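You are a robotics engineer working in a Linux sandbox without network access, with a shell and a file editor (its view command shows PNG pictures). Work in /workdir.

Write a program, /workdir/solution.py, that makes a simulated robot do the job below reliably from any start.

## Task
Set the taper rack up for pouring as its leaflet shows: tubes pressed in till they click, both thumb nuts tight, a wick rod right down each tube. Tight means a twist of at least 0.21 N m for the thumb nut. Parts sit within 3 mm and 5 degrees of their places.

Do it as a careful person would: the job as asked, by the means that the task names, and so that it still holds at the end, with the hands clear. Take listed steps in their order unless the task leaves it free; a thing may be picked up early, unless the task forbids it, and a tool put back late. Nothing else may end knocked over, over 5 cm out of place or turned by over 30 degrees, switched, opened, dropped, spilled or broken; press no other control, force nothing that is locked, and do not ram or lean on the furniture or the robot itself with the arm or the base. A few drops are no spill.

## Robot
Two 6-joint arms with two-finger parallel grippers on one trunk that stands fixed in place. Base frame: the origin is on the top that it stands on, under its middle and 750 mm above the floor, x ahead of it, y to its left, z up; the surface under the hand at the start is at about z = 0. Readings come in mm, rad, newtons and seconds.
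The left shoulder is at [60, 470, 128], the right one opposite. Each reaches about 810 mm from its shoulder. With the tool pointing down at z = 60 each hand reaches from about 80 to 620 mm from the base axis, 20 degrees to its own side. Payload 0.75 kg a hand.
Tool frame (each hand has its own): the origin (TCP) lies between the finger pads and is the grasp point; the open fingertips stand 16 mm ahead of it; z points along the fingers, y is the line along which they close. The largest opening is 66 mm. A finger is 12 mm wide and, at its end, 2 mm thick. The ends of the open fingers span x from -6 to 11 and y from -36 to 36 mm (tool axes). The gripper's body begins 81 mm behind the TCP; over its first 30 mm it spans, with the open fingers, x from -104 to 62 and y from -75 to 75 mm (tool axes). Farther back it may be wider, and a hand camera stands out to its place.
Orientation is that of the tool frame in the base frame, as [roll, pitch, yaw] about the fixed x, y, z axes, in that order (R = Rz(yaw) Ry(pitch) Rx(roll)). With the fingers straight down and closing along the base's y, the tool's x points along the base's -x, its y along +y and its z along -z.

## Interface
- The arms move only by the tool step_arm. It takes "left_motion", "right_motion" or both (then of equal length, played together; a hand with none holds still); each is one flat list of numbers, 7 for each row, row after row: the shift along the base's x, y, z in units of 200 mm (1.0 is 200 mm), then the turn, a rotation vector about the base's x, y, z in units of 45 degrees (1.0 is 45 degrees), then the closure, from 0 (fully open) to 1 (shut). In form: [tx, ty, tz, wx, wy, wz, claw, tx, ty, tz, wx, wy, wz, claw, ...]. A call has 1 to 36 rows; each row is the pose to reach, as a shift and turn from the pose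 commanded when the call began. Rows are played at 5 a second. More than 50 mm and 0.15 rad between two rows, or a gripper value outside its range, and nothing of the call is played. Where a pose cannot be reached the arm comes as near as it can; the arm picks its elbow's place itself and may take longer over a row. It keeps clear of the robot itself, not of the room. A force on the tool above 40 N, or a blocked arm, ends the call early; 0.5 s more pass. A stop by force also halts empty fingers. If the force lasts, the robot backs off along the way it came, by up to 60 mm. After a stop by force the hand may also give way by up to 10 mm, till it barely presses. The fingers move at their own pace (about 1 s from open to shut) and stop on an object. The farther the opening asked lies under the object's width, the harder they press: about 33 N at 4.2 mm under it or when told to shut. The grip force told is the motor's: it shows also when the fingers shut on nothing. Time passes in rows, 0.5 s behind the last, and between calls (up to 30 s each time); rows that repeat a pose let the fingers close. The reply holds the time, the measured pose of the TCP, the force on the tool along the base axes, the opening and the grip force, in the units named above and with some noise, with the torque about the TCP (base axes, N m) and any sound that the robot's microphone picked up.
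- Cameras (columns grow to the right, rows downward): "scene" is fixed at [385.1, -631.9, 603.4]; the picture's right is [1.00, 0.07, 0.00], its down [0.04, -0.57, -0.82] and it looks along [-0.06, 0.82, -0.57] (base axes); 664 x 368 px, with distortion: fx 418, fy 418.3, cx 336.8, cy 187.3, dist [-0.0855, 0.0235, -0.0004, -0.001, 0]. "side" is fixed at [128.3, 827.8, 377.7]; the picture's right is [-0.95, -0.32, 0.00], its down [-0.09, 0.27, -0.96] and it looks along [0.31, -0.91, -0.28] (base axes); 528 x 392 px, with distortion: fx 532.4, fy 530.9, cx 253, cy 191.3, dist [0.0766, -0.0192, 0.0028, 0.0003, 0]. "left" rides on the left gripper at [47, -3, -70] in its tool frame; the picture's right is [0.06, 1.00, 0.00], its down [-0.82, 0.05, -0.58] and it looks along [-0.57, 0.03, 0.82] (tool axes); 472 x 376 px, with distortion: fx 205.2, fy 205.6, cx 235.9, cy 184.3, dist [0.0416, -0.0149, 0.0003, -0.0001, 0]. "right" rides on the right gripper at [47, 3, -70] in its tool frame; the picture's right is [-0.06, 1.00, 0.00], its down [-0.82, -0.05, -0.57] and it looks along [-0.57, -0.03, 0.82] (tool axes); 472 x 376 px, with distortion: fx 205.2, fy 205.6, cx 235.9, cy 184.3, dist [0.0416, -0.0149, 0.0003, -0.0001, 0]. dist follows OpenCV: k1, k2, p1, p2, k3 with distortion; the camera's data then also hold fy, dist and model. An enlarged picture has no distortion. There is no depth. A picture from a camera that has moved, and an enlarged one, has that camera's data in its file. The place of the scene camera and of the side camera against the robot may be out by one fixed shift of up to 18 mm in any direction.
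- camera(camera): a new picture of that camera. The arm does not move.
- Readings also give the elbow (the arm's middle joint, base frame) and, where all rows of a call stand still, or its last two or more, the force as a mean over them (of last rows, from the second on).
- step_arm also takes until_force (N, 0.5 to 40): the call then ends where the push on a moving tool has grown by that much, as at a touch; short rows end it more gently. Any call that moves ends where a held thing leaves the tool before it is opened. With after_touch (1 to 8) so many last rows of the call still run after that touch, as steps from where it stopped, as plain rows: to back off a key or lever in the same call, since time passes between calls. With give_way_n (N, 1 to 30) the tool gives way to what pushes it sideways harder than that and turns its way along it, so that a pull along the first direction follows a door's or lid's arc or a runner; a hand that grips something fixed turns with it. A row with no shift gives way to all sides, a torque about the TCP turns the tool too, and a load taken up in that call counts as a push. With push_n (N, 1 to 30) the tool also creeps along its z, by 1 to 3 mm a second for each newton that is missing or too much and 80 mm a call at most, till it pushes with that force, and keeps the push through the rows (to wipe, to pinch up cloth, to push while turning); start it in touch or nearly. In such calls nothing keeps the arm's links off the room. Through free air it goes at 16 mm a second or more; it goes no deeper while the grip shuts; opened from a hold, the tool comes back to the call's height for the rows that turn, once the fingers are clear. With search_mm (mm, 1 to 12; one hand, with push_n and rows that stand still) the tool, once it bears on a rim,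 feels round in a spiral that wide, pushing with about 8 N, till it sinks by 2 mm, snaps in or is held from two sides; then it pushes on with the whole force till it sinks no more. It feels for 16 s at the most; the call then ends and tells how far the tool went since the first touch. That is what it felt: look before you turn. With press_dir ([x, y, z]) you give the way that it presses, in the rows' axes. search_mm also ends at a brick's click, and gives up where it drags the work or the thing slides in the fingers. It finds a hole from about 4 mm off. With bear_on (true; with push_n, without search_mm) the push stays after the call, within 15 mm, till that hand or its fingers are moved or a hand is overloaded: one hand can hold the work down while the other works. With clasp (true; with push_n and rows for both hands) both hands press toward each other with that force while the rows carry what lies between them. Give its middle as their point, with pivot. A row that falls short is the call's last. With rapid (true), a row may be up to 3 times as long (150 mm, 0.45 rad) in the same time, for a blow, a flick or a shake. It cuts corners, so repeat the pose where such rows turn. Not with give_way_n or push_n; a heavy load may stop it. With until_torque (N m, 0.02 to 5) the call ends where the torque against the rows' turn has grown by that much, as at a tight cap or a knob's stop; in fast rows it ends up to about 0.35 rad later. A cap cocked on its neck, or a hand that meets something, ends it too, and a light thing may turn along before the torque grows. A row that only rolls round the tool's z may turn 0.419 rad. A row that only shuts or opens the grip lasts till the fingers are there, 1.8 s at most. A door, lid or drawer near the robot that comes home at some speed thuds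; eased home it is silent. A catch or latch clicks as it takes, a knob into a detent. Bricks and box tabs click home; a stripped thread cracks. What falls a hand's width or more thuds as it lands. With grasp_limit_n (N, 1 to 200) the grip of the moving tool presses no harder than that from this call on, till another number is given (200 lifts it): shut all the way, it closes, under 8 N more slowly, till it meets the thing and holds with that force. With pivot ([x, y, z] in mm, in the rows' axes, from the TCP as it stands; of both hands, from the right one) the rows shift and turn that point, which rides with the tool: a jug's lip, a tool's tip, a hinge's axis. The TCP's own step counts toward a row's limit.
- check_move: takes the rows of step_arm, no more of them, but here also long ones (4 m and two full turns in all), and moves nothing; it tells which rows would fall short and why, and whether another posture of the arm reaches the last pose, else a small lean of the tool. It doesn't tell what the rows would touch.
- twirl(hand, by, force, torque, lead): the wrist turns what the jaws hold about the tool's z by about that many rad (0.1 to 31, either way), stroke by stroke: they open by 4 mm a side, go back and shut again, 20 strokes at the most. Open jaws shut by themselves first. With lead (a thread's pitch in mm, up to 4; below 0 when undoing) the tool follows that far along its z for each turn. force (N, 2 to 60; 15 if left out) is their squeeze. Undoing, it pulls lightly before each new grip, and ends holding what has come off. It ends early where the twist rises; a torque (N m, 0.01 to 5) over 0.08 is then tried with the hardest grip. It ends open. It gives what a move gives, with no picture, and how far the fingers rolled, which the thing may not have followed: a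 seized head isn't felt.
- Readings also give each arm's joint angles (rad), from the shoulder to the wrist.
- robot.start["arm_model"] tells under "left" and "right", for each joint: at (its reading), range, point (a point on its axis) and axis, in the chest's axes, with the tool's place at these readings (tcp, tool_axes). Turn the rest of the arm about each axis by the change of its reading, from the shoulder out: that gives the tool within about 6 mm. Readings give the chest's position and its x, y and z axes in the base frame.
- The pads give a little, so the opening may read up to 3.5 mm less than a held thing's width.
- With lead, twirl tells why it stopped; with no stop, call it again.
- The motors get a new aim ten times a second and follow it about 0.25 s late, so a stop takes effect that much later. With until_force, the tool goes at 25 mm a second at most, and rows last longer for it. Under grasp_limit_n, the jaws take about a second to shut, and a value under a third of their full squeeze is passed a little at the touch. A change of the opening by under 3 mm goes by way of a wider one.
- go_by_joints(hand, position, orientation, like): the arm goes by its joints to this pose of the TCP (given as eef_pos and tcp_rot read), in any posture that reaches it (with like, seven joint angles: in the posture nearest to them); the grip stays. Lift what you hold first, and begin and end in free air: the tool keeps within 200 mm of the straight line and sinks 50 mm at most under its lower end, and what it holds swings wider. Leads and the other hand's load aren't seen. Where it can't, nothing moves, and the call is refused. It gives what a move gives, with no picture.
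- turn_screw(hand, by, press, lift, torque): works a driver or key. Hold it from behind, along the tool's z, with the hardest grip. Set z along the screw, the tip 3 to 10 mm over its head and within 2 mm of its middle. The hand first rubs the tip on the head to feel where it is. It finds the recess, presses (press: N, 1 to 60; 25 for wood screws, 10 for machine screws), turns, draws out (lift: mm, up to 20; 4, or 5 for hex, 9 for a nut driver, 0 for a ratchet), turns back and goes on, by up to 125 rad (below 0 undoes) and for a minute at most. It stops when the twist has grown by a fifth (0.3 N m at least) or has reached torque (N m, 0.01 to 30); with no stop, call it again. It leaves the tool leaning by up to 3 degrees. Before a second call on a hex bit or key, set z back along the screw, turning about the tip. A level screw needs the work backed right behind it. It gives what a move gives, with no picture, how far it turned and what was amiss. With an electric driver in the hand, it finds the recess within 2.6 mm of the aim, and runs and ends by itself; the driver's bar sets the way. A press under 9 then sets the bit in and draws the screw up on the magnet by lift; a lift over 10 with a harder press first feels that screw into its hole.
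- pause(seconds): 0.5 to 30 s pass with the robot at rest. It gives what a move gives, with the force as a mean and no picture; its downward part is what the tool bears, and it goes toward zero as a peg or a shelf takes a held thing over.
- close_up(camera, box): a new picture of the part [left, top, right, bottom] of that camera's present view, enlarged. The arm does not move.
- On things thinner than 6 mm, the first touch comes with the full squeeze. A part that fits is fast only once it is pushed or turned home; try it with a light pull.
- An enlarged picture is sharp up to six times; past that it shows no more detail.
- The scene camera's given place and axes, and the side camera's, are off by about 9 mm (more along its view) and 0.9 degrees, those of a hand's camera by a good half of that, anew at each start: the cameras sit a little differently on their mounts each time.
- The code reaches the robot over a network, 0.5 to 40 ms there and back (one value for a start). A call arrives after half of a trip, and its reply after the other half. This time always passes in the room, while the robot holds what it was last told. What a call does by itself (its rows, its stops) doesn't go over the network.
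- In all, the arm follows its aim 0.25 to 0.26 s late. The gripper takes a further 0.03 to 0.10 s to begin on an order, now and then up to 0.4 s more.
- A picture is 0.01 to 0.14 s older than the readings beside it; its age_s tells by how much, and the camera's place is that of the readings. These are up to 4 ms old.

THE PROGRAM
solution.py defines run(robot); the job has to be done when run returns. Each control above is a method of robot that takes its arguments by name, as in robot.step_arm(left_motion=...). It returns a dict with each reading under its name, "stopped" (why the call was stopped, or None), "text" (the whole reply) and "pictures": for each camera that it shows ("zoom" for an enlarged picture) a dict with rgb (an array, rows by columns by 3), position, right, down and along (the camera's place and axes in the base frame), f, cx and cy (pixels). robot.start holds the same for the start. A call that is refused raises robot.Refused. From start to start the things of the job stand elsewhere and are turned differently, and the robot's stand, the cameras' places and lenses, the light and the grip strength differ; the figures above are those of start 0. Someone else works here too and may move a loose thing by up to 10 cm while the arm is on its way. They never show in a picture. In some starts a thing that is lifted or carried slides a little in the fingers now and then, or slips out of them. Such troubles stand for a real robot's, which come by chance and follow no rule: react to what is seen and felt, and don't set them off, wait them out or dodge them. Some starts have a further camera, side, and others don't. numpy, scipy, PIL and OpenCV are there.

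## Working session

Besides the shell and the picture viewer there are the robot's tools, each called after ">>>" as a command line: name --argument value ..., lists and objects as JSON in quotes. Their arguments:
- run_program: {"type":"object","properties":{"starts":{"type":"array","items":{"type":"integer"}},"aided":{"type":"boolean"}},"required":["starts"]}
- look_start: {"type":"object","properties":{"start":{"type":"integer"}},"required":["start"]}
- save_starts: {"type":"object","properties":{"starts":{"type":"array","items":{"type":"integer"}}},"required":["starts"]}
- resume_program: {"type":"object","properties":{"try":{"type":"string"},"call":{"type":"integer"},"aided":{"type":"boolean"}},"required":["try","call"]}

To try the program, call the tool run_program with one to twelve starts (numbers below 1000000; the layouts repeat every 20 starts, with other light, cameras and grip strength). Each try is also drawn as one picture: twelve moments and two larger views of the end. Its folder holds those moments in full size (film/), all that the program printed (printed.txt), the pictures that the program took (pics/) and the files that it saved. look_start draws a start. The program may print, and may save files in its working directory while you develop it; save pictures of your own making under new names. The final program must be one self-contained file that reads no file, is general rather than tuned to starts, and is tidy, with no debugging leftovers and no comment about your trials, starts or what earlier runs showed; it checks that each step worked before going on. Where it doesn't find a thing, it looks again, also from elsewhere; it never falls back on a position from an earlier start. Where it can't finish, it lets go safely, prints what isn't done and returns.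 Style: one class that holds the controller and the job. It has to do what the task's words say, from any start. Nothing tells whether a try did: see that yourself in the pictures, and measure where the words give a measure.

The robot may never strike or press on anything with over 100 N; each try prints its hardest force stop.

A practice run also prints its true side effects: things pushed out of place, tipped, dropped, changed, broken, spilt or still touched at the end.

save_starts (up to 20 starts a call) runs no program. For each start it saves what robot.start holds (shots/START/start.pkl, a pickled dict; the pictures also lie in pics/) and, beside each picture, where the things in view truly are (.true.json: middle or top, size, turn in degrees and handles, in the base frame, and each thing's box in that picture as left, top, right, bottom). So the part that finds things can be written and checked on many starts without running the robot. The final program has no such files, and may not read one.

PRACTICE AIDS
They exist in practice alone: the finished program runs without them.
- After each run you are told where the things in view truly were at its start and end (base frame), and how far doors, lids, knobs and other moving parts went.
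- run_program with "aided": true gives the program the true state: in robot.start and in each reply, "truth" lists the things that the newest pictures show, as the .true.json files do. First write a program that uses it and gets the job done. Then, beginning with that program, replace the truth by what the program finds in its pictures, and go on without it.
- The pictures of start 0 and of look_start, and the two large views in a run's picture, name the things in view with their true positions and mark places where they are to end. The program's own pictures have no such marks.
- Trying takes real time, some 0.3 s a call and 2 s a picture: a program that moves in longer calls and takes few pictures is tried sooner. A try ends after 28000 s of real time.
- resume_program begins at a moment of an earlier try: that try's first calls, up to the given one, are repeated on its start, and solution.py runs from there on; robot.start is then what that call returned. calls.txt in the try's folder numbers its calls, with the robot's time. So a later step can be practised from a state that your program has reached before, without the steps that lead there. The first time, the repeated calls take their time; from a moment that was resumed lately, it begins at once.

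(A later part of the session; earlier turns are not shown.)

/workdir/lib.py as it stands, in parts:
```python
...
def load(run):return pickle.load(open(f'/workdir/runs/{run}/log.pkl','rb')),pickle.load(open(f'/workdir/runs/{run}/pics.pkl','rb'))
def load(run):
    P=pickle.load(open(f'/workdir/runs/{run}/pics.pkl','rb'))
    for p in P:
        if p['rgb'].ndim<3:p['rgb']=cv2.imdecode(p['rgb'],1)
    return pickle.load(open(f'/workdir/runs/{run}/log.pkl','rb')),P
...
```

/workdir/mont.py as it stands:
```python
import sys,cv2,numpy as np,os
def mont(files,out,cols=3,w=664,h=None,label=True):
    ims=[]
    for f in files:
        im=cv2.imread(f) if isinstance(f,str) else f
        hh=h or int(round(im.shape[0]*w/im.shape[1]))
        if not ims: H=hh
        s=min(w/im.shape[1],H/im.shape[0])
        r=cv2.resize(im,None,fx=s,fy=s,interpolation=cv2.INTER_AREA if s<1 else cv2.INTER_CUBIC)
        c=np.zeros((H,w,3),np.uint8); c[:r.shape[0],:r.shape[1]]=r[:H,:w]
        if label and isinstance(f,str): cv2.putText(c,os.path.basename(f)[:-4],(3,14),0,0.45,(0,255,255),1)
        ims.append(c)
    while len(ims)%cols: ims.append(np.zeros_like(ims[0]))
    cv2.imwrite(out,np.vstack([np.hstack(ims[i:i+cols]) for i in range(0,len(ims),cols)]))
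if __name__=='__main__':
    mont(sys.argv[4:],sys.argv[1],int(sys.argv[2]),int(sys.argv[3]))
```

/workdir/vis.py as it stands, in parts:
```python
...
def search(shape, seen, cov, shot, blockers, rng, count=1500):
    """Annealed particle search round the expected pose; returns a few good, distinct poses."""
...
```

```bash
cd /workdir; grep -v "  spot" runs/040_start132/out.txt | cut -c1-190 | sed -n '/^#444/,/^#553/p'; grep "^seat nut" runs/040_start132/out.txt | tr '\n' ' '; python3 - <<'E'
from lib import *
L,P=load('040_start132')
for l in L:
    if l['n'] in(518,535,550,1040,1181,1196):print(l['n'],l['r']['text'][:100],[ (k,v) for k,v in l['r'].items() if 'moment' in k or 'gripper' in k])
E
```

```text
#444 t760 ===== set_nut
#447 t763 locate left nut True 0.71 [123.82 148.65  -3.68] moved [-0.02 -0.02  0.3   0.44 -0.07 -0.13]
#453 t773   settle 3 [-0.86  0.74  0.41] stretch 350 tilt 0
#455 t776   grasp miss [ 0.08 -0.06 -0.26 -1.1   1.59 -1.37] held [-0.35 -0.08 18.76]
#456 t778   lift 45 [-0.05  0.11  0.07  0.38 -1.11 45.31] gap 26.1 grip 20.9 F [ 0.6 -0.2 -3.8]
#461 t785 locate left rack True 0.70 [361.01  68.14  95.3 ] moved [-0.16  0.08  0.02  0.63  0.56  0.87]
#461 t785   true_up [-0.32 -0.54  0.01]
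#462 t785   load 0.71 [-0.15 -0.5  -0.    0.21  0.12  0.07] tip [-0.28  0.16 18.69] lean -0.3
#465 t792   settle 2 [-0.35 -0.28 -1.1 ] stretch 461 tilt 0
#466 t795    step_arm STOP stopped in row 13 (left hand): until_force HEARD None
#466 t795   sink (14, 6, 0.8) [ 0.38  0.49 -7.69] F [ 0.2  0.9 -3.7] latched 4
#467 t796   over stud [ 0.45  0.54 10.03] gap 26.6 grip 10.9
#468 t799    stroke 3.6 roll -160 [] F [-1.   1.  -4.2] M [-0.02 -0.09  0.03] gap 26.6
#468 t799   over stud [0.22 0.52 9.92] gap 26.6 grip 11.2
#472 t806   over stud [ 1.36  0.84 10.65] gap 27.3 grip 10.1
#473 t809    stroke 5.6 roll -160 [] F [ 1.3 -0.6  0.6] M [-0.05 -0.01  0.01] gap 27.5
#473 t809   over stud [ 0.39  0.6  10.54] gap 27.5 grip 9.9
#477 t816   over stud [ 0.9   0.61 10.24] gap 26.9 grip 10.2
#478 t820    stroke 5.6 roll -160 [] F [0.  0.  0.7] M [0.14 0.03 0.05] gap 26.8
#478 t820   over stud [ 0.44  0.82 10.04] gap 26.8 grip 10.3
#482 t826   over stud [ 0.38  0.45 10.14] gap 27.6 grip 10.4
#483 t830    stroke 5.6 roll -160 [] F [ 0.  -1.3  1.3] M [0.08 0.05 0.05] gap 27.6
#483 t830   over stud [0.18 0.42 9.74] gap 27.6 grip 10.0
#487 t837   over stud [0.14 0.28 8.73] gap 27.2 grip 10.1
#488 t840    stroke 5.6 roll -160 [] F [ 1.4 -3.  -0.9] M [ 0.06 -0.02  0.02] gap 26.8
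#488 t840   over stud [-0.34 -0.81  8.1 ] gap 26.8 grip 8.1
#492 t847   over stud [0.68 0.59 7.94] gap 27.4 grip 10.9
#493 t851    stroke 5.6 roll -160 [] F [0.  0.7 0.8] M [ 0.06 -0.01  0.06] gap 27.3
#493 t851   over stud [0.41 0.93 7.53] gap 27.3 grip 10.2
#497 t858   over stud [0.35 0.48 6.32] gap 27.7 grip 9.9
#498 t861    stroke 5.6 roll -160 [] F [ 0.4  0.4 -0.1] M [-0.11  0.    0.04] gap 27.3
#498 t861   over stud [0.34 0.5  5.82] gap 27.3 grip 9.7
#502 t868   over stud [0.87 0.6  5.73] gap 26.7 grip 10.2
#503 t870    step_arm STOP stopped in row 8 (left hand): the torque grew by the amount asked HEARD None
#503 t870    stroke 5.6 roll 36 [] F [-4.9  3.5  6.2] M [ 0.11  0.16 -0.06] gap 26.6
#503 t870   over stud [1.09 4.11 4.88] gap 26.6 grip 9.0
#505 t874   lift 45 [-0.52 -0.53  0.02  2.32 -1.35 51.55] gap 41.8 grip 0.1 F [ 0.9 -0.6 -2.7]
#509 t876 locate left rack True 0.68 [360.79  67.99  95.28] moved [-0.19  0.12 -0.04 -0.48 -0.3   0.78]
seat nut 115 [-0.3 -0.7 -3. ]
#511 t876   true_up [-0.34 -0.63 -1.97]
#515 t884   settle 2 [-0.59  0.31  1.12] stretch 457 tilt 0
#517 t886   over stud [ 0.62 -0.87  6.26] gap 26.2 grip 21.7
#518 t888    stroke 0.8 roll 2 [] F [-1.4 -1.3 -1.1] M [ 0.03 -0.01  0.05] gap 26.6
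#518 t888   over stud [-0.2  -0.58  6.25] gap 26.6 grip 20.9
#520 t891   lift 45 [-0.1  -0.22 -0.04  0.92 -1.34 45.19] gap 41.6 grip 0.0 F [ 0.8 -1.1 -2.1]
#524 t894 locate left rack True 0.67 [360.89  67.95  95.3 ] moved [-0.14  0.1   0.02 -0.32 -0.56  0.67]
seat nut 115 [-0.3 -0.7 -3. ]
#526 t894   true_up [-0.37 -0.66 -1.99]
#532 t907   settle 4 [ 0.03 -0.47  0.35] stretch 457 tilt 0
#534 t909   over stud [ 0.53 -2.79  4.97] gap 27.2 grip 20.7
#535 t911    stroke 0.8 roll 3 [] F [-1.3 -0.1  0.6] M [-0.02 -0.04  0.08] gap 26.4
#535 t911   over stud [-0.96 -1.25  5.07] gap 26.4 grip 21.0
#537 t914   lift 45 [-0.31 -0.2  -0.04  0.42 -0.64 45.09] gap 41.7 grip 0.1 F [ 0.2  0.3 -2.6]
#541 t918 locate left rack True 0.68 [360.85  68.02  95.28] moved [-0.18  0.11 -0.03 -0.24 -0.54  0.63]
seat nut 115 [-0.4 -0.7 -2.8]
#543 t918   true_up [-0.38 -0.64 -1.84]
#547 t926   settle 2 [-0.46  0.06  0.04] stretch 457 tilt 0
#549 t928   over stud [ 0.47 -1.64  4.4 ] gap 27.4 grip 21.0
#550 t930    stroke 0.8 roll 3 [] F [ 1.7 -2.7 -0.6] M [-0.02  0.12  0.11] gap 26.7
#550 t930   over stud [-0.57 -0.76  4.29] gap 26.7 grip 21.0
#552 t933   lift 45 [-0.07 -0.1   0.08  1.11 -1.24 45.5 ] gap 41.7 grip 0.0 F [ 0.  -1.2 -2.7]
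#556 t937 locate left rack True 0.67 [361.01  67.88  95.35] moved [-0.17  0.12  0.07 -0.52 -0.73  0.73]
seat nut 115 [-0.3 -0.7 -2.9]
#558 t937   true_up [-0.31 -0.64 -1.86]
#562 t945   settle 2 [ 0.01 -0.07  1.33] stretch 457 tilt 0
#564 t948   over stud [ 0.34 -2.27  7.18] gap 27.1 grip 20.9
#565 t949    stroke 0.8 roll 3 [] F [-0.3 -1.1  0.2] M [0.14 0.01 0.1 ] gap 26.4
#565 t949   over stud [-1.05 -1.22  7.47] gap 26.4 grip 20.9
#567 t952   lift 45 [-0.04 -0.05 -0.04  0.91 -0.83 44.6 ] gap 41.7 grip 0.0 F [ 0.1 -1.1 -2.7]
#571 t956 locate left rack True 0.68 [360.92  67.86  95.31] moved [-0.14  0.1  -0.04 -0.31 -0.34  0.67]
seat nut 115 [-0.3 -0.7 -3. ]
#573 t956   true_up [-0.37 -0.69 -2.03]
#576 t962   settle 1 [-0.22 -0.15  0.56] stretch 457 tilt 0
#578 t964   over stud [ 0.71 -1.67  4.67] gap 26.9 grip 20.8
#579 t966    stroke 0.8 roll 3 [] F [ 0.  -1.5 -0.1] M [-0.04  0.09  0.06] gap 26.6
#579 t966   over stud [-0.64 -0.72  4.87] gap 26.6 grip 21.6
#581 t969   lift 45 [-0.16 -0.02 -0.04  0.81 -1.03 44.9 ] gap 41.6 grip 0.1 F [ 0.6 -0.8 -2. ]
#585 t973 locate left rack True 0.68 [361.09  67.97  95.31] moved [-0.1   0.07 -0.   -0.12 -0.52  0.55]
seat nut 115 [-0.4 -0.8 -3. ]
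#587 t973   true_up [-0.36 -0.68 -2.03]
#591 t981   settle 2 [-0.33 -0.38 -0.77] stretch 457 tilt 0
#593 t983   over stud [ 0.15 -2.36  3.54] gap 26.8 grip 20.8
#594 t985    stroke 0.8 roll 3 [] F [-0.7  0.7  0.2] M [-0.07 -0.02  0.03] gap 26.4
#594 t985   over stud [-0.85 -1.08  3.64] gap 26.4 grip 20.8
#596 t988   lift 45 [-0.23 -0.11 -0.04  0.71 -1.03 45.9 ] gap 41.8 grip 0.0 F [ 0.8 -0.6 -2.1]
#600 t992 locate left rack True 0.69 [361.06  67.94  95.32] moved [-0.12  0.06  0.01 -0.2  -0.37  0.6 ]
seat nut 115 [-0.3 -0.7 -3. ]
#602 t992   true_up [-0.36 -0.64 -2.01]
#606 t1000   settle 2 [-0.47  0.18 -0.27] stretch 457 tilt 0
#608 t1002   over stud [ 0.21 -2.    4.33] gap 27.3 grip 21.1
#609 t1004    stroke 0.8 roll 3 [] F [-0.4 -2.   0.6] M [-0.04  0.01  0.05] gap 26.4
#609 t1004   over stud [-0.6  -0.79  4.12] gap 26.4 grip 21.4
#611 t1007   lift 45 [-0.15 -0.1   0.02  1.5  -0.73 45.5 ] gap 41.6 grip 0.2 F [ 0.2 -0.5 -2. ]
#615 t1011 locate left rack True 0.67 [361.09  67.85  95.31] moved [-0.12  0.07 -0.02 -0.32 -0.4   0.6 ]
seat nut 115 [-0.4 -0.8 -3. ]
#617 t1011   true_up [-0.4  -0.68 -2.  ]
#623 t1024   settle 4 [-0.07 -0.65  0.92] stretch 457 tilt 0
#625 t1026   over stud [ 0.15 -2.05  5.93] gap 27.0 grip 20.9
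#626 t1027    stroke 0.8 roll 3 [] F [-0.2 -1.   0.1] M [0.04 0.05 0.08] gap 26.6
#626 t1027   over stud [-1.1  -1.16  6.32] gap 26.6 grip 21.5
#628 t1031   lift 45 [-0.23 -0.19  0.07  2.2  -1.83 45.3 ] gap 41.4 grip 0.1 F [ 1.3 -0.7 -2.3]
Trying again: the nut does not get tight.
#629 t1032 ===== set_nut
#633 t1035 locate left rack True 0.68 [361.18  67.68  95.3 ] moved [-0.14  0.08 -0.01 -0.44 -0.56  0.53]
seat nut 115 [-0.3 -0.7 -3.1]
#635 t1035   true_up [-0.33 -0.63 -2.07]
#641 t1048   settle 4 [-0.02  0.02  0.7 ] stretch 455 tilt 0
#642 t1050   over stud [0.49 0.22 4.71] gap 27.6 grip 10.4
#643 t1052    step_arm STOP stopped in row 3 (left hand): the torque grew by the amount asked HEARD None
#643 t1052    stroke 3.6 roll -4 [] F [0.4 0.  0.6] M [-0.06 -0.01 -0.02] gap 27.3
#643 t1052   over stud [0.14 0.19 3.31] gap 27.3 grip 10.1
#645 t1055   lift 45 [-0.27 -0.4  -0.04  0.2  -0.12 50.78] gap 42.4 grip 0.1 F [ 1.1 -0.6 -1.5]
#649 t1058 locate left rack True 0.69 [361.06  67.86  95.33] moved [-0.08  0.05  0.02  0.07 -0.16  0.56]
seat nut 115 [-0.4 -0.7 -3.1]
#651 t1058   true_up [-0.36 -0.66 -2.06]
#656 t1070   settle 3 [-0.03 -0.61 -1.22] stretch 457 tilt 0
#658 t1072   over stud [ 0.31 -3.23  3.  ] gap 27.1 grip 20.8
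#659 t1073    stroke 0.8 roll 3 [] F [-1.3  0.5 -0.4] M [-0.1  -0.08  0.  ] gap 26.9
#659 t1073   over stud [-0.8  -1.07  3.5 ] gap 26.9 grip 21.4
#661 t1076   lift 45 [-0.26 -0.32  0.24  1.   -1.13 45.51] gap 42.1 grip 0.1 F [ 0.1 -0.2 -2. ]
#665 t1080 locate left rack True 0.67 [361.37  67.85  95.31] moved [-0.11  0.07 -0.02 -0.25 -0.73  0.47]
seat nut 115 [-0.2 -0.6 -2.6]
#667 t1080   true_up [-0.18 -0.51 -1.59]
#670 t1086   settle 1 [0.24 0.46 0.65] stretch 457 tilt 0
#672 t1088   over stud [ 0.14 -1.86  5.66] gap 26.9 grip 20.5
#673 t1090    stroke 0.8 roll 3 [] F [-0.4 -0.3 -0.1] M [-0.1   0.05  0.06] gap 26.4
#673 t1090   over stud [-0.97 -0.81  5.86] gap 26.4 grip 21.3
#675 t1093   lift 45 [ 0.   -0.01 -0.04  1.1  -0.62 45.02] gap 41.4 grip 0.1 F [ 1.  -0.4 -2.9]
#679 t1096 locate left rack True 0.68 [361.38  67.56  95.38] moved [-0.08  0.05  0.06 -0.47 -0.26  0.42]
seat nut 115 [-0.4 -0.8 -3. ]
#681 t1096   true_up [-0.43 -0.7  -1.99]
#684 t1103   settle 1 [-0.46  0.02 -0.66] stretch 457 tilt 0
#686 t1105   over stud [ 0.65 -1.97  3.56] gap 27.1 grip 21.2
#687 t1107    stroke 0.8 roll 2 [] F [ 0.4 -2.3  0.4] M [-0.07  0.05  0.05] gap 26.9
#687 t1107   over stud [-1.19 -1.46  3.74] gap 26.9 grip 21.1
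#689 t1110   lift 45 [ 0.08  0.15 -0.04  0.8  -0.02 46.64] gap 41.8 grip 0.1 F [-0.1 -0.6 -2.1]
#693 t1113 locate left rack True 0.66 [361.33  67.71  95.36] moved [-0.12  0.05 -0.02  0.04 -0.35  0.42]
seat nut 115 [-0.3 -0.8 -3. ]
#695 t1113   true_up [-0.34 -0.69 -1.99]
#700 t1124   settle 3 [ 0.3  -0.07  0.35] stretch 457 tilt 0
#702 t1126   over stud [ 0.18 -2.49  4.77] gap 27.0 grip 21.3
#703 t1128    stroke 0.8 roll 3 [] F [ 1.  -2.6 -0.3] M [-0.03  0.16  0.05] gap 26.6
#703 t1128   over stud [-1.19 -1.09  4.66] gap 26.6 grip 21.3
#705 t1131   lift 45 [ 0.12  0.11  0.02  0.89  0.38 45.75] gap 41.5 grip 0.0 F [ 0.8  0.  -1.8]
#709 t1134 locate left rack True 0.68 [361.42  67.55  95.35] moved [-0.05  0.05 -0.01 -0.36 -0.25  0.44]
seat nut 115 [-0.3 -0.7 -2.9]
#711 t1134   true_up [-0.3  -0.62 -1.87]
#716 t1145   settle 3 [ 0.27 -0.09  1.6 ] stretch 457 tilt 0
#718 t1147   over stud [ 0.32 -2.87  5.84] gap 27.0 grip 20.7
#719 t1149    stroke 0.8 roll 3 [] F [-0.9 -0.7 -1.6] M [0.01 0.07 0.05] gap 27.0
#719 t1149   over stud [-1.1  -1.42  5.84] gap 27.0 grip 20.9
#721 t1152   lift 45 [-0.19 -0.15  0.13  1.4  -1.33 44.71] gap 41.6 grip 0.1 F [ 0.2  0.  -2.4]
#725 t1155 locate left rack True 0.66 [361.31  67.62  95.3 ] moved [-0.04  0.02 -0.06  0.02 -0.02  0.35]
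seat nut 115 [-0.4 -0.8 -2.7]
#727 t1155   true_up [-0.41 -0.69 -1.71]
#731 t1164   settle 2 [-0.36 -0.37  0.09] stretch 457 tilt 0
#733 t1166   over stud [ 0.31 -1.2   4.8 ] gap 27.2 grip 20.8
#734 t1168    stroke 0.8 roll 3 [] F [-1.1 -1.  -0.3] M [-0.03  0.09  0.04] gap 26.5
#734 t1168   over stud [-0.81 -0.8   5.68] gap 26.5 grip 21.0
#736 t1171   lift 45 [-0.22 -0.27 -0.05  1.1  -1.22 45.82] gap 41.6 grip 0.0 F [ 0.8 -0.6 -1.9]
#740 t1174 locate left rack True 0.68 [361.2   67.54  95.29] moved [-0.11  0.04 -0.01 -0.19 -0.24  0.23]
seat nut 115 [-0.3 -0.7 -2.8]
#742 t1174   true_up [-0.3  -0.62 -1.8 ]
#750 t1192   settle 6 [-0.37  0.11  0.4 ] stretch 457 tilt 0
#752 t1194   over stud [ 0.42 -2.44  5.  ] gap 27.0 grip 20.6
#753 t1195    stroke 0.8 roll 3 [] F [-0.1 -2.4  0.2] M [-0.05  0.    0.03] gap 26.6
#753 t1195   over stud [-0.77 -1.1   5.39] gap 26.6 grip 21.0
#755 t1198   lift 45 [-0.18 -0.23 -0.04  1.2  -0.92 45.91] gap 41.6 grip 0.0 F [ 0.7 -0.8 -2.5]
#759 t1202 locate left rack True 0.67 [361.48  67.64  95.36] moved [-0.12  0.05  0.08 -0.09 -0.75  0.44]
seat nut 115 [-0.3 -0.7 -2.9]
#761 t1202   true_up [-0.35 -0.64 -1.91]
#764 t1208   settle 1 [ 0.3  -0.25  0.09] stretch 457 tilt 0
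#766 t1211   over stud [ 0.21 -2.35  4.69] gap 27.1 grip 20.6
#767 t1212    stroke 0.8 roll 3 [] F [ 0.1 -1.  -0.4] M [0.   0.05 0.  ] gap 26.7
#767 t1212   over stud [-1.28 -0.93  4.79] gap 26.7 grip 21.2
#769 t1215   lift 45 [-0.27 -0.15 -0.05  1.3  -1.12 45.42] gap 41.8 grip 0.0 F [ 0.7 -0.2 -2. ]
Trying again: the nut does not get tight.
#770 t1216 ===== set_nut
#774 t1220 locate left rack True 0.67 [361.15  67.59  95.33] moved [-0.02  0.03 -0.04 -0.1   0.3   0.24]
seat nut 115 [-0.3 -0.8 -2.9]
#776 t1220   true_up [-0.36 -0.66 -1.94]
#779 t1227   settle 1 [ 0.44  0.03 -0.43] stretch 455 tilt 0
#780 t1229   over stud [ 0.25 -0.25  3.63] gap 27.3 grip 10.2
#781 t1230    step_arm STOP stopped in row 4 (left hand): the torque grew by the amount asked HEARD None
#781 t1230    stroke 3.6 roll -8 [] F [-1.5  0.5  1.6] M [ 0.05  0.04 -0.07] gap 26.9
#781 t1230   over stud [1.89 1.12 2.58] gap 26.9 grip 9.7
#783 t1233   lift 45 [-0.47 -0.53 -0.04  1.2  -1.21 50.69] gap 41.9 grip 0.1 F [-0.4 -1.3 -1.4]
#787 t1237 locate left rack True 0.67 [361.49  67.38  95.34] moved [-0.1   0.    0.01 -0.26 -0.7   0.15]
seat nut 115 [-0.3 -0.7 -3. ]
#789 t1237   true_up [-0.34 -0.64 -1.98]
#796 t1252   settle 5 [-0.34 -0.26  0.54] stretch 457 tilt 0
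#798 t1255   over stud [ 0.22 -1.92  4.78] gap 27.3 grip 21.1
#799 t1256    stroke 0.8 roll 2 [] F [-0.1 -1.  -0.2] M [-0.08 -0.01  0.06] gap 26.7
#799 t1256   over stud [-0.71 -0.9   4.78] gap 26.7 grip 20.8
#801 t1259   lift 45 [-0.16 -0.02 -0.04  1.21 -1.42 46.32] gap 41.6 grip 0.1 F [ 0.7 -0.3 -2.6]
#805 t1263 locate left rack True 0.67 [361.59  67.65  95.35] moved [-0.14  0.01  0.02  0.26 -0.63  0.12]
seat nut 115 [-0.4 -0.7 -2.9]
#807 t1263   true_up [-0.36 -0.63 -1.91]
#812 t1274   settle 3 [ 0.59 -0.16  0.84] stretch 457 tilt 0
#814 t1276   over stud [ 0.16 -2.62  5.23] gap 27.2 grip 21.0
#815 t1277    stroke 0.8 roll 2 [] F [-1.3 -0.7 -0.2] M [-0.03 -0.04  0.03] gap 26.7
#815 t1277   over stud [-1.21 -0.91  5.44] gap 26.7 grip 21.0
#817 t1280   lift 45 [-0.19 -0.22 -0.05  0.6  -0.52 44.71] gap 41.5 grip 0.1 F [-0.2 -0.7 -1.7]
#821 t1284 locate left rack True 0.68 [361.5   67.6   95.31] moved [-0.12  0.01 -0.05 -0.08 -0.31  0.18]
seat nut 115 [-0.3 -0.7 -3. ]
#823 t1284   true_up [-0.33 -0.64 -1.95]
#827 t1293   settle 2 [ 0.06 -0.06  0.61] stretch 457 tilt 0
#829 t1295   over stud [ 0.32 -2.24  5.65] gap 27.2 grip 21.2
#830 t1296    stroke 0.8 roll 3 [] F [-0.2 -1.6 -0.4] M [0.05 0.11 0.01] gap 26.8
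#830 t1296   over stud [-1.47 -1.38  5.74] gap 26.8 grip 21.0
#832 t1300   lift 45 [ 0.19  0.2  -0.04  1.68 -0.73 43.44] gap 41.7 grip 0.2 F [ 1.1 -1.  -2.8]
#836 t1303 locate left rack True 0.66 [361.2   67.63  95.27] moved [-0.05  0.04 -0.04 -0.05  0.17  0.27]
seat nut 115 [-0.4 -0.8 -3. ]
#838 t1303   true_up [-0.35 -0.68 -1.96]
#841 t1310   settle 1 [ 0.16  0.17 -0.66] stretch 457 tilt 0
#843 t1312   over stud [-0.06 -1.47  4.51] gap 27.0 grip 20.5
#844 t1313    stroke 0.8 roll 3 [] F [ 0.3 -1.4  0.7] M [-0.05  0.02  0.08] gap 26.8
#844 t1313   over stud [-0.93 -1.02  4.9 ] gap 26.8 grip 21.1
#846 t1317   lift 45 [-0.23 -0.11  0.01  1.5  -0.92 44.82] gap 42.0 grip 0.1 F [-0.1 -1.1 -0.6]
#850 t1320 locate left rack True 0.67 [361.23  67.56  95.35] moved [-0.1   0.05  0.08 -0.24 -0.4   0.32]
seat nut 115 [-0.4 -0.8 -3. ]
#852 t1320   true_up [-0.42 -0.76 -2.04]
< truncated lines 223-365 >
...6.6
#1127 t1691   over stud [ 0.04  0.09 15.22] gap 26.6 grip 10.8
#1131 t1698   over stud [-0.34  0.37 12.93] gap 27.6 grip 10.9
#1132 t1701    stroke 5.6 roll 160 [] F [1.  1.1 1.2] M [0.01 0.05 0.03] gap 27.6
#1132 t1701   over stud [-0.48 -0.06 11.92] gap 27.6 grip 9.8
#1136 t1708   over stud [-0.57  0.79 11.73] gap 27.7 grip 10.4
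#1137 t1711    stroke 5.6 roll 160 [] F [0.9 2.3 5.9] M [-0.07  0.17  0.01] gap 27.1
#1137 t1711   over stud [-1.32  0.3  10.32] gap 27.1 grip 9.4
#1141 t1718   over stud [-0.35  0.58  9.03] gap 27.4 grip 10.6
#1142 t1722    stroke 5.6 roll 160 [] F [ 0.7  0.7 -0.6] M [0.07 0.09 0.04] gap 27.2
#1142 t1722   over stud [-0.1   0.04  9.23] gap 27.2 grip 10.1
#1146 t1729   over stud [-0.11 -0.18  8.44] gap 27.6 grip 9.4
#1147 t1732    stroke 5.6 roll 159 [] F [1.4 1.5 0.2] M [0.07 0.01 0.04] gap 27.1
#1147 t1732   over stud [ 0.61 -0.4   8.63] gap 27.1 grip 9.0
#1151 t1739   over stud [-0.31  0.36  8.7 ] gap 27.6 grip 8.5
#1152 t1742    stroke 5.6 roll 160 [] F [2.4 4.2 6.2] M [-0.07  0.25  0.01] gap 27.5
#1152 t1742   over stud [-0.5   0.09  7.83] gap 27.5 grip 10.1
#1156 t1749   over stud [-0.92  1.28  6.14] gap 27.3 grip 10.3
#1157 t1753    stroke 5.6 roll 160 [] F [0.9 0.5 0.1] M [-0.05  0.04 -0.01] gap 26.7
#1157 t1753   over stud [-0.52 -0.01  6.23] gap 26.7 grip 8.7
#1161 t1760   over stud [-0.55  0.37  3.93] gap 27.2 grip 10.5
#1162 t1764    step_arm STOP stopped in row 14 (right hand): the torque grew by the amount asked HEARD None
#1162 t1764    stroke 5.6 roll 144 [] F [1.8 3.  0.7] M [ 0.15  0.08 -0.04] gap 27.1
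#1162 t1764   over stud [ 1.37 -0.15  6.66] gap 27.1 grip 9.3
#1164 t1767   lift 45 [-0.09 -0.33  0.44  0.7  -0.39 50.57] gap 42.0 grip 0.1 F [-1.9 -4.5 -1.1]
#1168 t1773 locate right rack True 0.72 [361.69  70.15  95.18] moved [-0.03  0.18 -0.04 -0.24 -0.04  0.18]
seat nut -115 [-0.4 -0.1 -2.7]
#1170 t1773   true_up [-0.4  -0.15 -1.72]
#1178 t1790   settle 6 [ 0.7  -0.61 -1.86] stretch 566 tilt 0
#1180 t1792   over stud [-0.17 -2.88  3.14] gap 26.9 grip 20.8
#1181 t1793    stroke 0.8 roll 90 [] F [-3.4 -6.1  0.7] M [ 0.11 -0.07  0.28] gap 26.5
#1181 t1793   over stud [-4.61 -4.96  3.44] gap 26.5 grip 21.1
#1183 t1796   lift 45 [ 0.42  0.02  0.19  0.3   2.5  47.25] gap 41.6 grip 0.1 F [-4.  -5.  -1.8]
#1187 t1800 locate right rack True 0.74 [361.6   70.04  95.18] moved [-0.19  0.07 -0.03 -0.34 -0.53  0.07]
seat nut -115 [-1.   0.2 -1.6]
#1189 t1800   true_up [-0.68  0.09 -0.6 ]
#1193 t1808   settle 2 [-0.12  0.42  1.26] stretch 565 tilt 0
#1195 t1810   over stud [ 0.3  -3.04  6.46] gap 27.3 grip 21.2
#1196 t1812    stroke 0.8 roll 90 [] F [-3.2 -4.7  0.2] M [0.09 0.   0.32] gap 26.7
#1196 t1812   over stud [-3.33 -4.15  6.62] gap 26.7 grip 20.5
#1198 t1815   lift 45 [-0.07  0.4   0.34 -1.01  2.29 44.14] gap 41.7 grip 0.0 F [-3.9 -5.6 -1.8]
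#1202 t1818 locate right rack True 0.73 [361.58  70.28  95.25] moved [-0.12  0.03  0.06  0.12 -0.38  0.4 ]
seat nut -115 [-0.8 -0.1 -2.1]
#1204 t1818   true_up [-0.61 -0.12 -1.13]
#1210 t1831   settle 4 [-0.56  0.05  1.69] stretch 566 tilt 0
#1212 t1833   over stud [-0.01 -2.08  7.08] gap 27.3 grip 21.1
#1213 t1834    stroke 0.8 roll 89 [] F [-0.2 -4.2  0.4] M [ 0.02 -0.04  0.31] gap 26.5
#1213 t1834   over stud [-4.07 -4.08  6.52] gap 26.5 grip 21.0
#1215 t1838   lift 45 [ 0.03 -0.11  0.28  0.54  1.19 45.21] gap 41.5 grip 0.1 F [-3.5 -6.5 -2.8]
#1219 t1841 locate right rack True 0.74 [361.55  70.11  95.23] moved [-0.1   0.03 -0.03 -0.31 -0.26  0.28]
seat nut -115 [-0.4  0.1 -2.4]
#1221 t1841   true_up [-0.42  0.   -1.35]
#1225 t1850   settle 2 [ 0.58 -0.31  0.01] stretch 566 tilt 0
#1227 t1852   over stud [-0.14 -2.64  5.55] gap 27.1 grip 21.2
#1228 t1853    stroke 0.8 roll 89 [] F [-3.5 -5.8 -0.2] M [ 0.13 -0.03  0.29] gap 26.7
#1228 t1853   over stud [-3.47 -4.16  5.75] gap 26.7 grip 20.6
#1230 t1856   lift 45 [-0.12 -0.05 -0.13 -0.57  0.89 41.14] gap 41.3 grip 0.1 F [-4.5 -6.3 -2.2]
#1234 t1860 locate right rack True 0.74 [361.48  70.25  95.27] moved [-0.11  0.06  0.03 -0.03 -0.31  0.14]
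seat nut -115 [-0.4  0.1 -2.4]
#1236 t1860   true_up [-0.39 -0.08 -1.44]
#1240 t1868   settle 2 [-0.53  0.28  0.37] stretch 566 tilt 0
#1242 t1870   over stud [-0.04 -1.86  6.67] gap 26.9 grip 20.9
#1243 t1872    step_arm STOP stopped in row 3 (right hand): the torque grew by the amount asked HEARD None
#1243 t1872    stroke 0.8 roll 90 [] F [-0.5 -0.1  0.8] M [0.04 0.15 0.03] gap 26.3
#1243 t1872   over stud [-4.34 -4.29  6.4 ] gap 26.3 grip 20.8
#1245 t1876   lift 45 [-0.43  0.25  0.03  0.96  1.31 39.45] gap 41.3 grip 0.1 F [-2.2 -4.3 -1.5]
twist [0.28] None
seat nut -115 [-0.1 -0.5  0.1]
#1247 t1876 ===== set_rod
#1250 t1880 locate right rod block True 0.96 [ 436.26 -124.21   78.33] moved [ 0.01 -0.    0.09  0.7  -0.17 -0.17]
#1257 t1892   settle 3 [ 0.22 -0.01 -0.28] stretch 367 tilt 50
#1259 t1896   grasp miss [ 0.04 -0.37  0.28 -1.05 -1.09  1.16] held [-6.69  0.16 -5.72]
#1260 t1898   lift 45 [ 0.64  0.03 -0.29 -1.2  -0.31 47.7 ] gap 10.0 grip 20.6 F [ 1.   0.8 -3.6]
#1264 t1902 locate right rack True 0.82 [361.77  70.26  94.95] moved [-0.05  0.11 -0.23 -0.74 -0.54 -0.6 ]
#1265 t1902   load 0.74 [-0.1   0.01  0.    0.01  0.16 -0.01] tip [89.67 -2.12 75.44] lean 49.8
#1270 t1913   settle 3 [-0.58 -0.41  1.21] stretch 569 tilt 50
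#1272 t1917   descend True [-0.05 -0.02 -0.63  2.09 -1.52  0.24]
#1274 t1920   lift 45 [ 0.24 -0.21  0.27 -0.77  0.39 53.74] gap 26.3 grip 0.1 F [ 0.2  0.5 -2.1]
#1277 t1924 locate right rack True 0.81 [361.21  70.56  95.09] moved [ 0.01  0.18  0.21 -0.41  0.63 -0.35]
seat rod 60 [-1.3 -0.   1.6]
#1279 t1924 ===== set_rod
#1282 t1928 locate right rod block True 0.93 [ 436.19 -124.16   78.13] moved [ 0.01  0.01 -0.04 -0.02 -0.05 -0.05]
#1289 t1939   settle 3 [-0.62  0.76 -0.2 ] stretch 419 tilt 40
#1291 t1943   grasp miss [-0.43 -0.25 -0.04  1.18 -1.32  1.  ] held [-5.84 -0.07 -8.33]
#1292 t1945   lift 45 [ 0.66 -0.19  0.05 -0.09  0.9  50.69] gap 8.7 grip 20.9 F [ 1.1  0.6 -1.1]
#1296 t1948 locate right rack True 0.80 [361.65  70.07  94.85] moved [-0.07 -0.07 -0.26 -0.31 -0.74  0.15]
#1297 t1948   load 0.75 [ 0.42 -0.4  -0.   -0.44  0.15 -0.75] tip [73.85  2.06 90.22] lean 38.8
#1301 t1957   settle 2 [-0.59 -0.12  0.07] stretch 570 tilt 40
#1303 t1962   descend True [ 0.27 -0.27 -0.77  2.14 -1.13  1.52]
#1305 t1965   lift 45 [ 1.14 -0.42 -0.08 -0.51  1.49 56.62] gap 25.7 grip 0.0 F [-0.1  0.3 -1. ]
seat rod 20 [-0.5 -0.3  2.1]
#1307 t1965 ===== set_rod
#1310 t1968 locate right rod block True 0.96 [ 435.94 -124.13   77.62] moved [ 0.01  0.01 -0.52 -0.19  0.38  0.14]
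#1316 t1977   settle 2 [ 0.32  0.32 -1.21] stretch 451 tilt 35
#1318 t1981   grasp miss [-0.2   0.2   0.06 -2.43 -1.34 -2.09] held [-8.49  0.02 -9.18]
#1319 t1983   lift 45 [ 0.36 -0.52  0.06  1.3   0.97 51.47] gap 8.7 grip 21.1 F [ 1.3  0.6 -2.5]
#1323 t1986 locate right rack True 0.76 [361.8   69.59  94.86] moved [-0.05 -0.06  0.01 -0.17 -0.43  0.69]
#1324 t1986   load 0.80 [-0.87  0.43  0.   -0.13  0.37 -0.59] tip [66.79 -2.14 92.57] lean 36.4
#1328 t1994   settle 2 [0.54 0.13 1.35] stretch 551 tilt 36
#1330 t1999   descend True [-0.28  0.02 -0.62  1.98 -1.52  1.26]
#1332 t2002   lift 45 [ 0.62 -0.18  0.34 -1.    1.59 50.4 ] gap 25.6 grip 0.1 F [ 0.7  1.4 -2.1]
seat rod -20 [-0.5  1.1  1.5]
#1334 t2002 ===== set_rod
#1337 t2005 locate right rod block True 0.96 [ 436.13 -124.02   77.29] moved [-0.    0.01 -0.34  0.11 -0.19  0.08]
#1345 t2017   settle 4 [-0.5  -0.66  0.11] stretch 509 tilt 25
#1347 t2022   settle 1 [-0.65  0.55 -0.48] stretch 496 tilt 25
#1348 t2023   grasp miss [ 0.45  0.21  0.47 -1.73  0.12 -0.18] held [-4.41  0.04 -9.69]
#1349 t2025   lift 45 [-0.19 -0.24 -0.03  0.58  2.12 49.27] gap 10.5 grip 20.7 F [ 0.2  0.4 -0.7]
forced drop rod [472. -98. 216.]
Trying again: the rod has left the fingers.
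#1353 t2030 ===== set_rod
#1357 t2036 locate left rack True 0.62 [362.48  68.31  95.22] moved [-0.06  0.02  0.41 -1.57 -1.02 -0.21]
seat rod -60 None
#1363 t2044 locate right rod block True 0.95 [ 436.87 -124.14   76.71] moved [-0.   -0.01 -0.6   0.29 -0.77  0.1 ]
#1367 t2052   scan rod [474.7  -98.45   0.  ] (350, 150) 10.2s 0.45 [441. -55.  15.] [ 0.98  0.13 -0.15]; 0.33 [489. -78.  54.] [ 0.19  0.55 -0.82]; 0.29 [458. -80.  55.] [ 0.01  0.55 -0.84]
#1371 t2060   scan rod [440.93 -54.85  14.98] (230, 25) 11.0s 0.43 [442. -55.  16.] [ 0.98  0.14 -0.15]; 0.28 [463. -52.  51.] [ 0.63  0.1  -0.77]; 0.22 [547. -37.   5.] [-0.98 -0.18  0.03];
#1371 t2060   confirm (array([442.56, -54.59,  15.25]), array([ 0.98,  0.15, -0.16]))
#1371 t2060   plan_grip left 9 inf None 0.0s
#1371 t2060   plan_grip right 9 inf None 0.0s
#1371 t2060   plan_grip left 20 inf None 0.0s
#1371 t2060   plan_grip right 20 22.8 ('lean 110 tilt 12', array([-12.93,  -1.33, -11.6 ])) 0.0s
#1377 t2073   settle 2 [0.15 0.26 0.17] stretch 577 tilt 12
#1379 t2076   grasp miss [ 0.06  0.37 -0.11 -1.88  0.47  0.88] held [-8.2  -0.04 16.38]
#1380 t2078   lift 45 [ 0.06 -0.31 -0.03  1.77  1.64 48.77] gap 10.7 grip 21.1 F [ 0.4  1.6 -2.6]
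#1380 t2078   set_down right [231.73   4.87  18.55] [ 0.01  0.34 -0.94]
#1384 t2099   settle 1 [-0.79  0.52  0.68] stretch 450 tilt 20
#1385 t2102    step_arm STOP stopped in row 14 (right hand): until_force HEARD None
#1385 t2102   sink (28, 5) [  1.75  -0.82 -15.63] F [0.5 1.  1.9] latched 4
#1387 t2105   lift 45 [ 0.59 -0.24  0.39  0.3   2.47 53.82] gap 25.4 grip 0.2 F [ 0.3  0.3 -1.8]
#1387 t2105   down at [232.92  17.91   5.85] [ 0.04  1.   -0.  ]
#1392 t2114   scan rod [230.   -44.76   0.  ] (350, 150) 10.7s 0.44 [227. -44.   3.] [0.05 1.   0.  ]; 0.27 [219. -43.  25.] [ 0.18  0.92 -0.35];
#1396 t2122   scan rod [226.96 -43.92   2.6 ] (230, 25) 10.7s 0.46 [228. -45.   3.] [0.04 1.   0.02];
#1396 t2122   confirm (array([227.89, -43.84,   4.12]), array([ 0.05,  1.  , -0.  ]))
#1396 t2122   plan_grip left 9 inf None 0.0s
#1396 t2122   plan_grip right 9 inf None 0.0s
#1396 t2122   plan_grip left 20 1.3 ('lean -85 tilt 5', array([-13.38,   0.  ,  -9.84])) 0.0s
#1396 t2122   plan_grip right 20 1.3 ('lean 95 tilt 5', array([-13.32,   0.  ,  -8.16])) 0.0s
#1402 t2136   settle 1 [ 0.05  0.61 -0.68] stretch 493 tilt 5
#1404 t2140   grasp miss [ 0.44 -0.36  0.67  0.2  -2.3  -0.29] held [10.7  -0.08 12.01]
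#1405 t2142   lift 45 [-0.33  0.23 -0.31  0.02 -1.9  46.13] gap 10.9 grip 20.8 F [ 0.1 -1.1 -1.6]
#1405 t2142   set_down left [187.77 227.99  18.94] [ 0.07 -0.06 -1.  ]
#1409 t2161   settle 1 [-0.11 -0.69  0.43] stretch 278 tilt 5
#1410 t2164    step_arm STOP stopped in row 14 (left hand): until_force HEARD None
#1410 t2164   sink (28, 5) [  0.79   0.21 -16.83] F [0.3 0.5 1.9] latched 4
#1412 t2168   lift 45 [-0.61 -0.24  0.15 -3.43 -3.62 48.25] gap 25.6 grip 0.1 F [-0.1  0.  -2.3]
#1412 t2168   down at [181.06 233.63   4.34] [-0.79  0.61  0.  ]
#1417 t2176   scan rod [230.   195.24   0.  ] (350, 150) 10.1s 0.44 [230. 195.   5.] [-0.79  0.6   0.07]; 0.29 [185. 219.  55.] [ 0.53 -0.24 -0.82]; 0.27 [207. 205.  55.] [-0.38  0.41 -0.83]
#1421 t2185   scan rod [230.13 194.61   5.12] (230, 25) 9.6s 0.37 [230. 194.   6.] [-0.79  0.61  0.06];
#1421 t2185   confirm (array([230.19, 193.06,   4.11]), array([-0.78,  0.62,  0.02]))
#1421 t2185   plan_grip left 9 3.2 ('lean 55 tilt 34', array([-9.69,  0.  ,  0.22])) 0.0s
#1421 t2185   plan_grip right 9 inf None 0.0s
#1427 t2201   settle 1 [ 0.07  0.52 -0.62] stretch 190 tilt 34
#1429 t2204   grasp miss [ 0.27  0.03  0.26  1.24  1.19 -0.13] held [-6.62  0.    8.74]
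#1430 t2207   lift 45 [-0.44  0.1   0.18 -1.06  0.32 44.95] gap 10.6 grip 21.5 F [ 0.4 -0.4 -2.6]
#1436 t2224   lean 55.1 -> 52.1 centre [303.25  89.97 221.63] tilt 2.7
#1440 t2230 locate left rack True 0.58 [363.43  67.79  95.36] moved [-0.09 -0.19  0.1   0.46 -1.62  0.06]
#1441 t2230   load 0.68 [-0.18  0.3  -0.    0.38  0.14 -0.07] tip [92.63  0.07 85.56] lean 52.4
#1446 t2241   settle 3 [0.89 0.03 0.51] stretch 466 tilt 52
#1448 t2245   descend True [-0.18  0.08 -0.18 -0.14  0.44  1.68]
#1450 t2249   lift 45 [-0.68  0.12  0.1  -0.46 -0.42 48.91] gap 25.7 grip 0.1 F [-1.  -0.9 -1.3]
#1453 t2252 locate left rack True 0.63 [362.77  68.36  95.33] moved [-0.12  0.01 -0.04  0.57  0.05 -0.31]
seat rod -60 [ 1.2 -0.1  3.5]
#1456 t2254 ===== finish
The rack is set up.
seat nut 115 [-0.3 -0.7 -3. ] seat nut 115 [-0.3 -0.7 -3. ] seat nut 115 [-0.4 -0.7 -2.8] seat nut 115 [-0.3 -0.7 -2.9] seat nut 115 [-0.3 -0.7 -3. ] seat nut 115 [-0.4 -0.8 -3. ] seat nut 115 [-0.3 -0.7 -3. ] seat nut 115 [-0.4 -0.8 -3. ] seat nut 115 [-0.3 -0.7 -3.1] seat nut 115 [-0.4 -0.7 -3.1] seat nut 115 [-0.2 -0.6 -2.6] seat nut 115 [-0.4 -0.8 -3. ] seat nut 115 [-0.3 -0.8 -3. ] seat nut 115 [-0.3 -0.7 -2.9] seat nut 115 [-0.4 -0.8 -2.7] seat nut 115 [-0.3 -0.7 -2.8] seat nut 115 [-0.3 -0.7 -2.9] seat nut 115 [-0.3 -0.8 -2.9] seat nut 115 [-0.3 -0.7 -3. ] seat nut 115 [-0.4 -0.7 -2.9] seat nut 115 [-0.3 -0.7 -3. ] seat nut 115 [-0.4 -0.8 -3. ] seat nut 115 [-0.4 -0.8 -3. ] seat nut 115 [-0.4 -0.8 -2.8] seat nut 115 [-0.3 -0.8 -2.8] seat nut 115 [-0.4 -0.8 -3.1] seat nut 115 [-0.4 -0.8 -3. ] seat nut 115 [-0.3 -0.8 -3. ] seat nut 115 [-0.5 -0.8 -3. ] seat nut 115 [-0.4 -0.8 -2.9] seat nut 115 [-0.5 -0.7 -2.9] seat nut 115 [-0.4 -0.7 -2.9] seat nut 115 [-0.3 -0.8 -3. ] seat nut 115 [-0.4 -0.7 -3. ] seat nut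 115 [-0.2 -0.7 -2.8] seat nut 115 [ 0.  -0.  -0.2] seat nut -115 [-0.4 -0.1 -2.7] seat nut -115 [-1.   0.2 -1.6] seat nut -115 [-0.8 -0.1 -2.1] seat nut -115 [-0.4  0.1 -2.4] seat nut -115 [-0.4  0.1 -2.4] seat nut -115 [-0.1 -0.5  0.1] 518 clock: 887.5
left_eef_pos: [354.5, 177.3, 127.6]
left_tcp_rot: [-3.128, 0.012, 2.41]
left_ft_force:  [('left_moment', [0.03, -0.01, 0.05]), ('left_gripper_force', 20.9), ('right_moment', [0.03, -0.02, 0.05]), ('right_gripper_force', 0.1)]
535 clock: 911.0
left_eef_pos: [355.2, 176.6, 126.4]
left_tcp_rot: [-3.131, 0.012, 2.418]
left_ft_force: [('left_moment', [-0.02, -0.04, 0.08]), ('left_gripper_force', 21.0), ('right_moment', [-0.01, 0.02, -0.01]), ('right_gripper_force', 0.0)]
550 clock: 930.0
left_eef_pos: [354.6, 177.1, 125.6]
left_tcp_rot: [-3.131, 0.016, 2.416]
left_ft_force: [('left_moment', [-0.02, 0.12, 0.11]), ('left_gripper_force', 21.0), ('right_moment', [0.0, 0.01, -0.02]), ('right_gripper_force', 0.1)]
1040 clock: 1563.7
left_eef_pos: [354.9, 177.5, 125.3]
left_tcp_rot: [-3.129, 0.013, 2.723]
left_ft_force [('left_moment', [-0.08, -0.04, -0.05]), ('left_gripper_force', 20.7), ('right_moment', [0.01, -0.03, 0.03]), ('right_gripper_force', 0.0)]
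1181 clock: 1793.2
left_eef_pos: [293.8, 395.0, 290.5]
left_tcp_rot: [-3.112, 0.035, 2.763]
left_ft_force [('left_moment', [-0.01, -0.02, 0.04]), ('left_gripper_force', 0.0), ('right_moment', [0.11, -0.07, 0.28]), ('right_gripper_force', 21.1)]
1196 clock: 1811.6
left_eef_pos: [293.8, 395.0, 290.5]
left_tcp_rot: [-3.112, 0.035, 2.763]
left_ft_force [('left_moment', [-0.01, -0.05, 0.02]), ('left_gripper_force', 0.1), ('right_moment', [0.09, 0.0, 0.32]), ('right_gripper_force', 20.5)]
```

```bash
cd /workdir; python3 - <<'E'
import glob,re
for f in sorted(glob.glob('runs/03[1-9]*/out.txt')+glob.glob('runs/04*/out.txt')):
    L=[l.strip() for l in open(f)];o=[];g='?'
    for i,l in enumerate(L):
        if 'stroke 0.8' in l:
            o.append(re.search(r'M \[([^\]]*)\]',l)[1].split()[2]);pv=[x for x in L[i-3:i] if 'over stud' in x]
            if pv:g=pv[-1].split('grip')[-1];h=pv[-1][pv[-1].index('['):pv[-1].index('gap')]
        if l.startswith('twist'):print(f[5:-8],'grip',g,h,l[6:12],*o[:12]);o=[]
E
```

```text
031_start22 grip  31.0 [-0.31 -1.22  4.06]  [0.38] -0.05
031_start22 grip  31.7 [-0.21 -2.21  5.02]  [0.38] -0.04
031_start23 grip  32.9 [ 0.03 -2.02  4.54]  [0.34] 0.18 -0.08
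031_start23 grip  32.7 [ 0.56 -2.81  7.29]  [0.34] 0.1 -0.06
031_start24 grip  32.4 [-0.38 -0.28  5.23]  [0.38] -0.05
031_start24 grip  33.0 [-0.4 -3.5  5.5]  [0.38] -0.1
031_start27 grip  30.6 [-0.65 -1.96  2.48]  [0.38] -0.24
031_start27 grip  30.8 [ 0.13 -2.1   7.38]  [0.38] -0.13
031_start28 grip  31.3 [-0.73 -1.17  4.36]  [0.3]  0.12 0.13 0.13 -0.08
031_start28 grip  30.9 [ 0.46 -2.24  8.76]  [0.38] 0.
031_start38 grip  32.9 [ 0.64 -1.48  3.12]  [0.38] -0.06
031_start38 grip  33.2 [-0.13 -1.57  3.11]  [0.38] -0.21
031_start39 grip  32.6 [ 0.4  -2.39  6.44]  [0.38] -0.12
031_start39 grip  32.9 [ 0.82 -2.39  5.09]  [0.38] -0.17
031_start66 grip  29.2 [-0.24 -1.46  4.07]  [0.38] -0.13
031_start66 grip  28.8 [ 0.23 -1.61  4.07]  [0.38] -0.14
031_start72 grip  25.7 [ 0.79 -2.72  4.18]  [0.28] 0.05 0.04 0.03 0.04 -0.08
031_start72 grip  26.2 [ 0.21 -2.74  5.88]  [0.32] 0.17 0.18 -0.1
032_start20 grip  22.0 [ 0.04 -2.11  4.2 ]  [0.24] 0.32 0.27 0.23 0.24 0.25 0.26 -0.15
032_start20 grip  21.7 [-0.27 -2.2   5.13]  [0.28] 0.32 0.38 0.32 0.32 -0.13
032_start25 grip  32.7 [-0.6  -1.24  6.36]  [0.38] -0.12
032_start25 grip  33.2 [ 0.44 -3.03  9.69]  [0.38] -0.15
032_start31 grip  32.7 [ 0.03 -1.23  6.01]  [0.38] -0.03
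032_start31 grip  32.8 [ 0.05 -1.42  3.55]  [0.38] -0.1
032_start34 grip  32.0 [ 0.19 -2.2   5.19]  [0.32] 0.09 0.09 -0.11
032_start34 grip  32.5 [-0.42 -2.16  4.32]  [0.38] -0.06
032_start36 grip  32.9 [-0.16 -2.88  3.3 ]  [0.38] 0.
032_start36 grip  32.6 [-0.06 -2.89  4.93]  [0.38] -0.01
032_start37 grip  32.8 [-0.41 -1.47  4.58]  [0.38] -0.14
032_start37 grip  32.9 [-0.34 -2.19  3.85]  [0.38] -0.08
032_start41 grip  29.5 [ 0.04 -2.93  4.14]  [0.38] -0.05
032_start41 grip  29.2 [-0.29 -2.33  5.96]  [0.38] -0.11
032_start47 grip  32.3 [-0.21 -1.73  5.22]  [0.38] -0.15
032_start47 grip  33.0 [ 0.12 -1.98  4.36]  [0.38] -0.27
032_start53 grip  25.7 [-0.26 -1.89  5.68]  [0.26] 0.1 0.07 0.13 0.12 0.11 0.09 -0.01
032_start53 grip  26.1 [-0.49 -2.48  4.03]  [0.32] 0.4 0.37 -0.01
032_start55 grip  32.6 [ 0.07 -2.65  6.62]  [0.38] -0.16
032_start55 grip  33.3 [-0.31 -2.18  6.15]  [0.38] -0.12
032_start70 grip  26.0 [-0.11 -2.85  5.43]  [0.34] 0.34 -0.06
032_start70 grip  25.5 [ 0.02 -2.33  6.88]  [0.32] 0.09 0.1 -0.12
033_start104 grip  29.9 [-0.58 -2.26  5.49]  [0.38] -0.1
033_start104 grip  30.2 [ 0.08 -2.85  4.24]  [0.38] -0.08
033_start106 grip  32.4 [-0.47 -1.77  4.83]  [0.34] 0.12 -0.1
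033_start106 grip  32.8 [-0.02 -2.74  6.05]  [0.38] -0.11
033_start108 grip  33.2 [-0.5  -1.47  2.91]  [0.38] -0.15
033_start108 grip  32.8 [ 0.72 -2.06  5.82]  [0.38] -0.16
033_start113 grip  33.0 [-0.88 -1.34  4.8 ]  [0.38] -0.1
033_start115 grip  32.5 [ 0.05 -1.69  4.8 ]  [0.38] -0.12
033_start115 grip  33.2 [-0.24 -2.52  6.23]  [0.38] 0.01
033_start117 grip  28.1 [-0.54 -1.44  4.64]  [0.32] 0.27 0.25 0.24 -0.12
033_start117 grip  28.1 [-0.2  -2.69  4.23]  [0.34] 0.37 -0.18
037_start29 grip  32.8 [0.42 3.49 3.31]  [0.38] -0.1
037_start29 grip  32.9 [-0.07 -2.32  5.02]  [0.38] -0.05
037_start49 grip  29.2 [-0.02  1.83  6.33]  [0.38] -0.11
037_start49 grip  29.3 [ 0.02 -2.95  5.06]  [0.34] 0.41 -0.11
037_start61 grip  33.3 [ 0.59 -2.45  4.02]  [0.38] -0.06
037_start61 grip  33.0 [-0.31 -2.17  4.42]  [0.38] -0.17
039_start120 grip  33.2 [-0.21 -2.14  3.75]  [0.38] -0.08
039_start120 grip  33.1 [-0.26 -2.19  5.35]  [0.38] -0.26
040_start122 grip  32.9 [-0.13 -1.9   4.55]  [0.32] 0.13 0.14 -0.08
040_start122 grip  32.7 [-0.11 -1.53  3.43]  [0.38] -0.05
040_start124 grip  28.9 [-0.62 -1.89  4.18]  [0.38] -0.04
040_start124 grip  28.9 [-0.36 -2.22  5.57]  [0.38] -0.09
040_start125 grip  28.0 [-0.56 -2.35  4.32]  [0.26] 0.13 0.15 0.18 0.14 0.18 -0.11
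040_start125 grip  27.8 [ 0.01 -2.88  5.97]  [0.32] 0.35 0.35 -0.01
040_start126 grip  21.3 [-0.61 -0.47  3.84]  [0.24] 0.27 0.18 0.23 0.24 0.21 0.21 -0.16
040_start126 grip  20.9 [ 0.25 -2.36  6.04]  [0.24] 0.19 0.17 0.28 0.12 0.11 0.1 -0.13
040_start127 grip  33.8 [-0.35 -2.26  4.78]  [0.38] -0.1
040_start127 grip  33.4 [-0.08 -2.69  5.46]  [0.38] -0.08
040_start128 grip  32.6 [-0.29 -2.25  4.23]  [0.38] -0.01
040_start128 grip  33.0 [ 0.53 -2.86  5.43]  [0.38] -0.02
040_start131 grip  25.1 [ 0.15 -1.49  5.27]  [0.26] 0.29 0.32 0.27 0.25 0.23 -0.11
040_start131 grip  25.5 [ 0.26 -0.98  4.8 ]  [0.32] 0.39 0.18 0.36 -0.03
040_start132 grip  21.1 [ 0.08 -2.08  3.77]  [0.23] 0.05 0.08 0.11 0.1 0.06 0.03 0.05 0.08 0. 0.06 0.05 0.05
040_start132 grip  20.9 [-0.04 -1.86  6.67]  [0.28] 0.28 0.32 0.31 0.29 0.03
040_start134 grip  32.8 [ 0.46 -2.05  4.88]  [0.38] -0.02
040_start134 grip  32.9 [ 0.3  -1.49  3.42]  [0.38] -0.1
040_start139 grip  20.9 [ 0.31 -2.68  5.31]  [0.24] 0.32 0.31 0.33 0.29 0.28 0.27 -0.13
040_start139 grip  19.8 [ 0.44 -3.25  7.47]  [0.24] 0.19 0.18 0.2 0.18 0.17 0.21 -0.07
```

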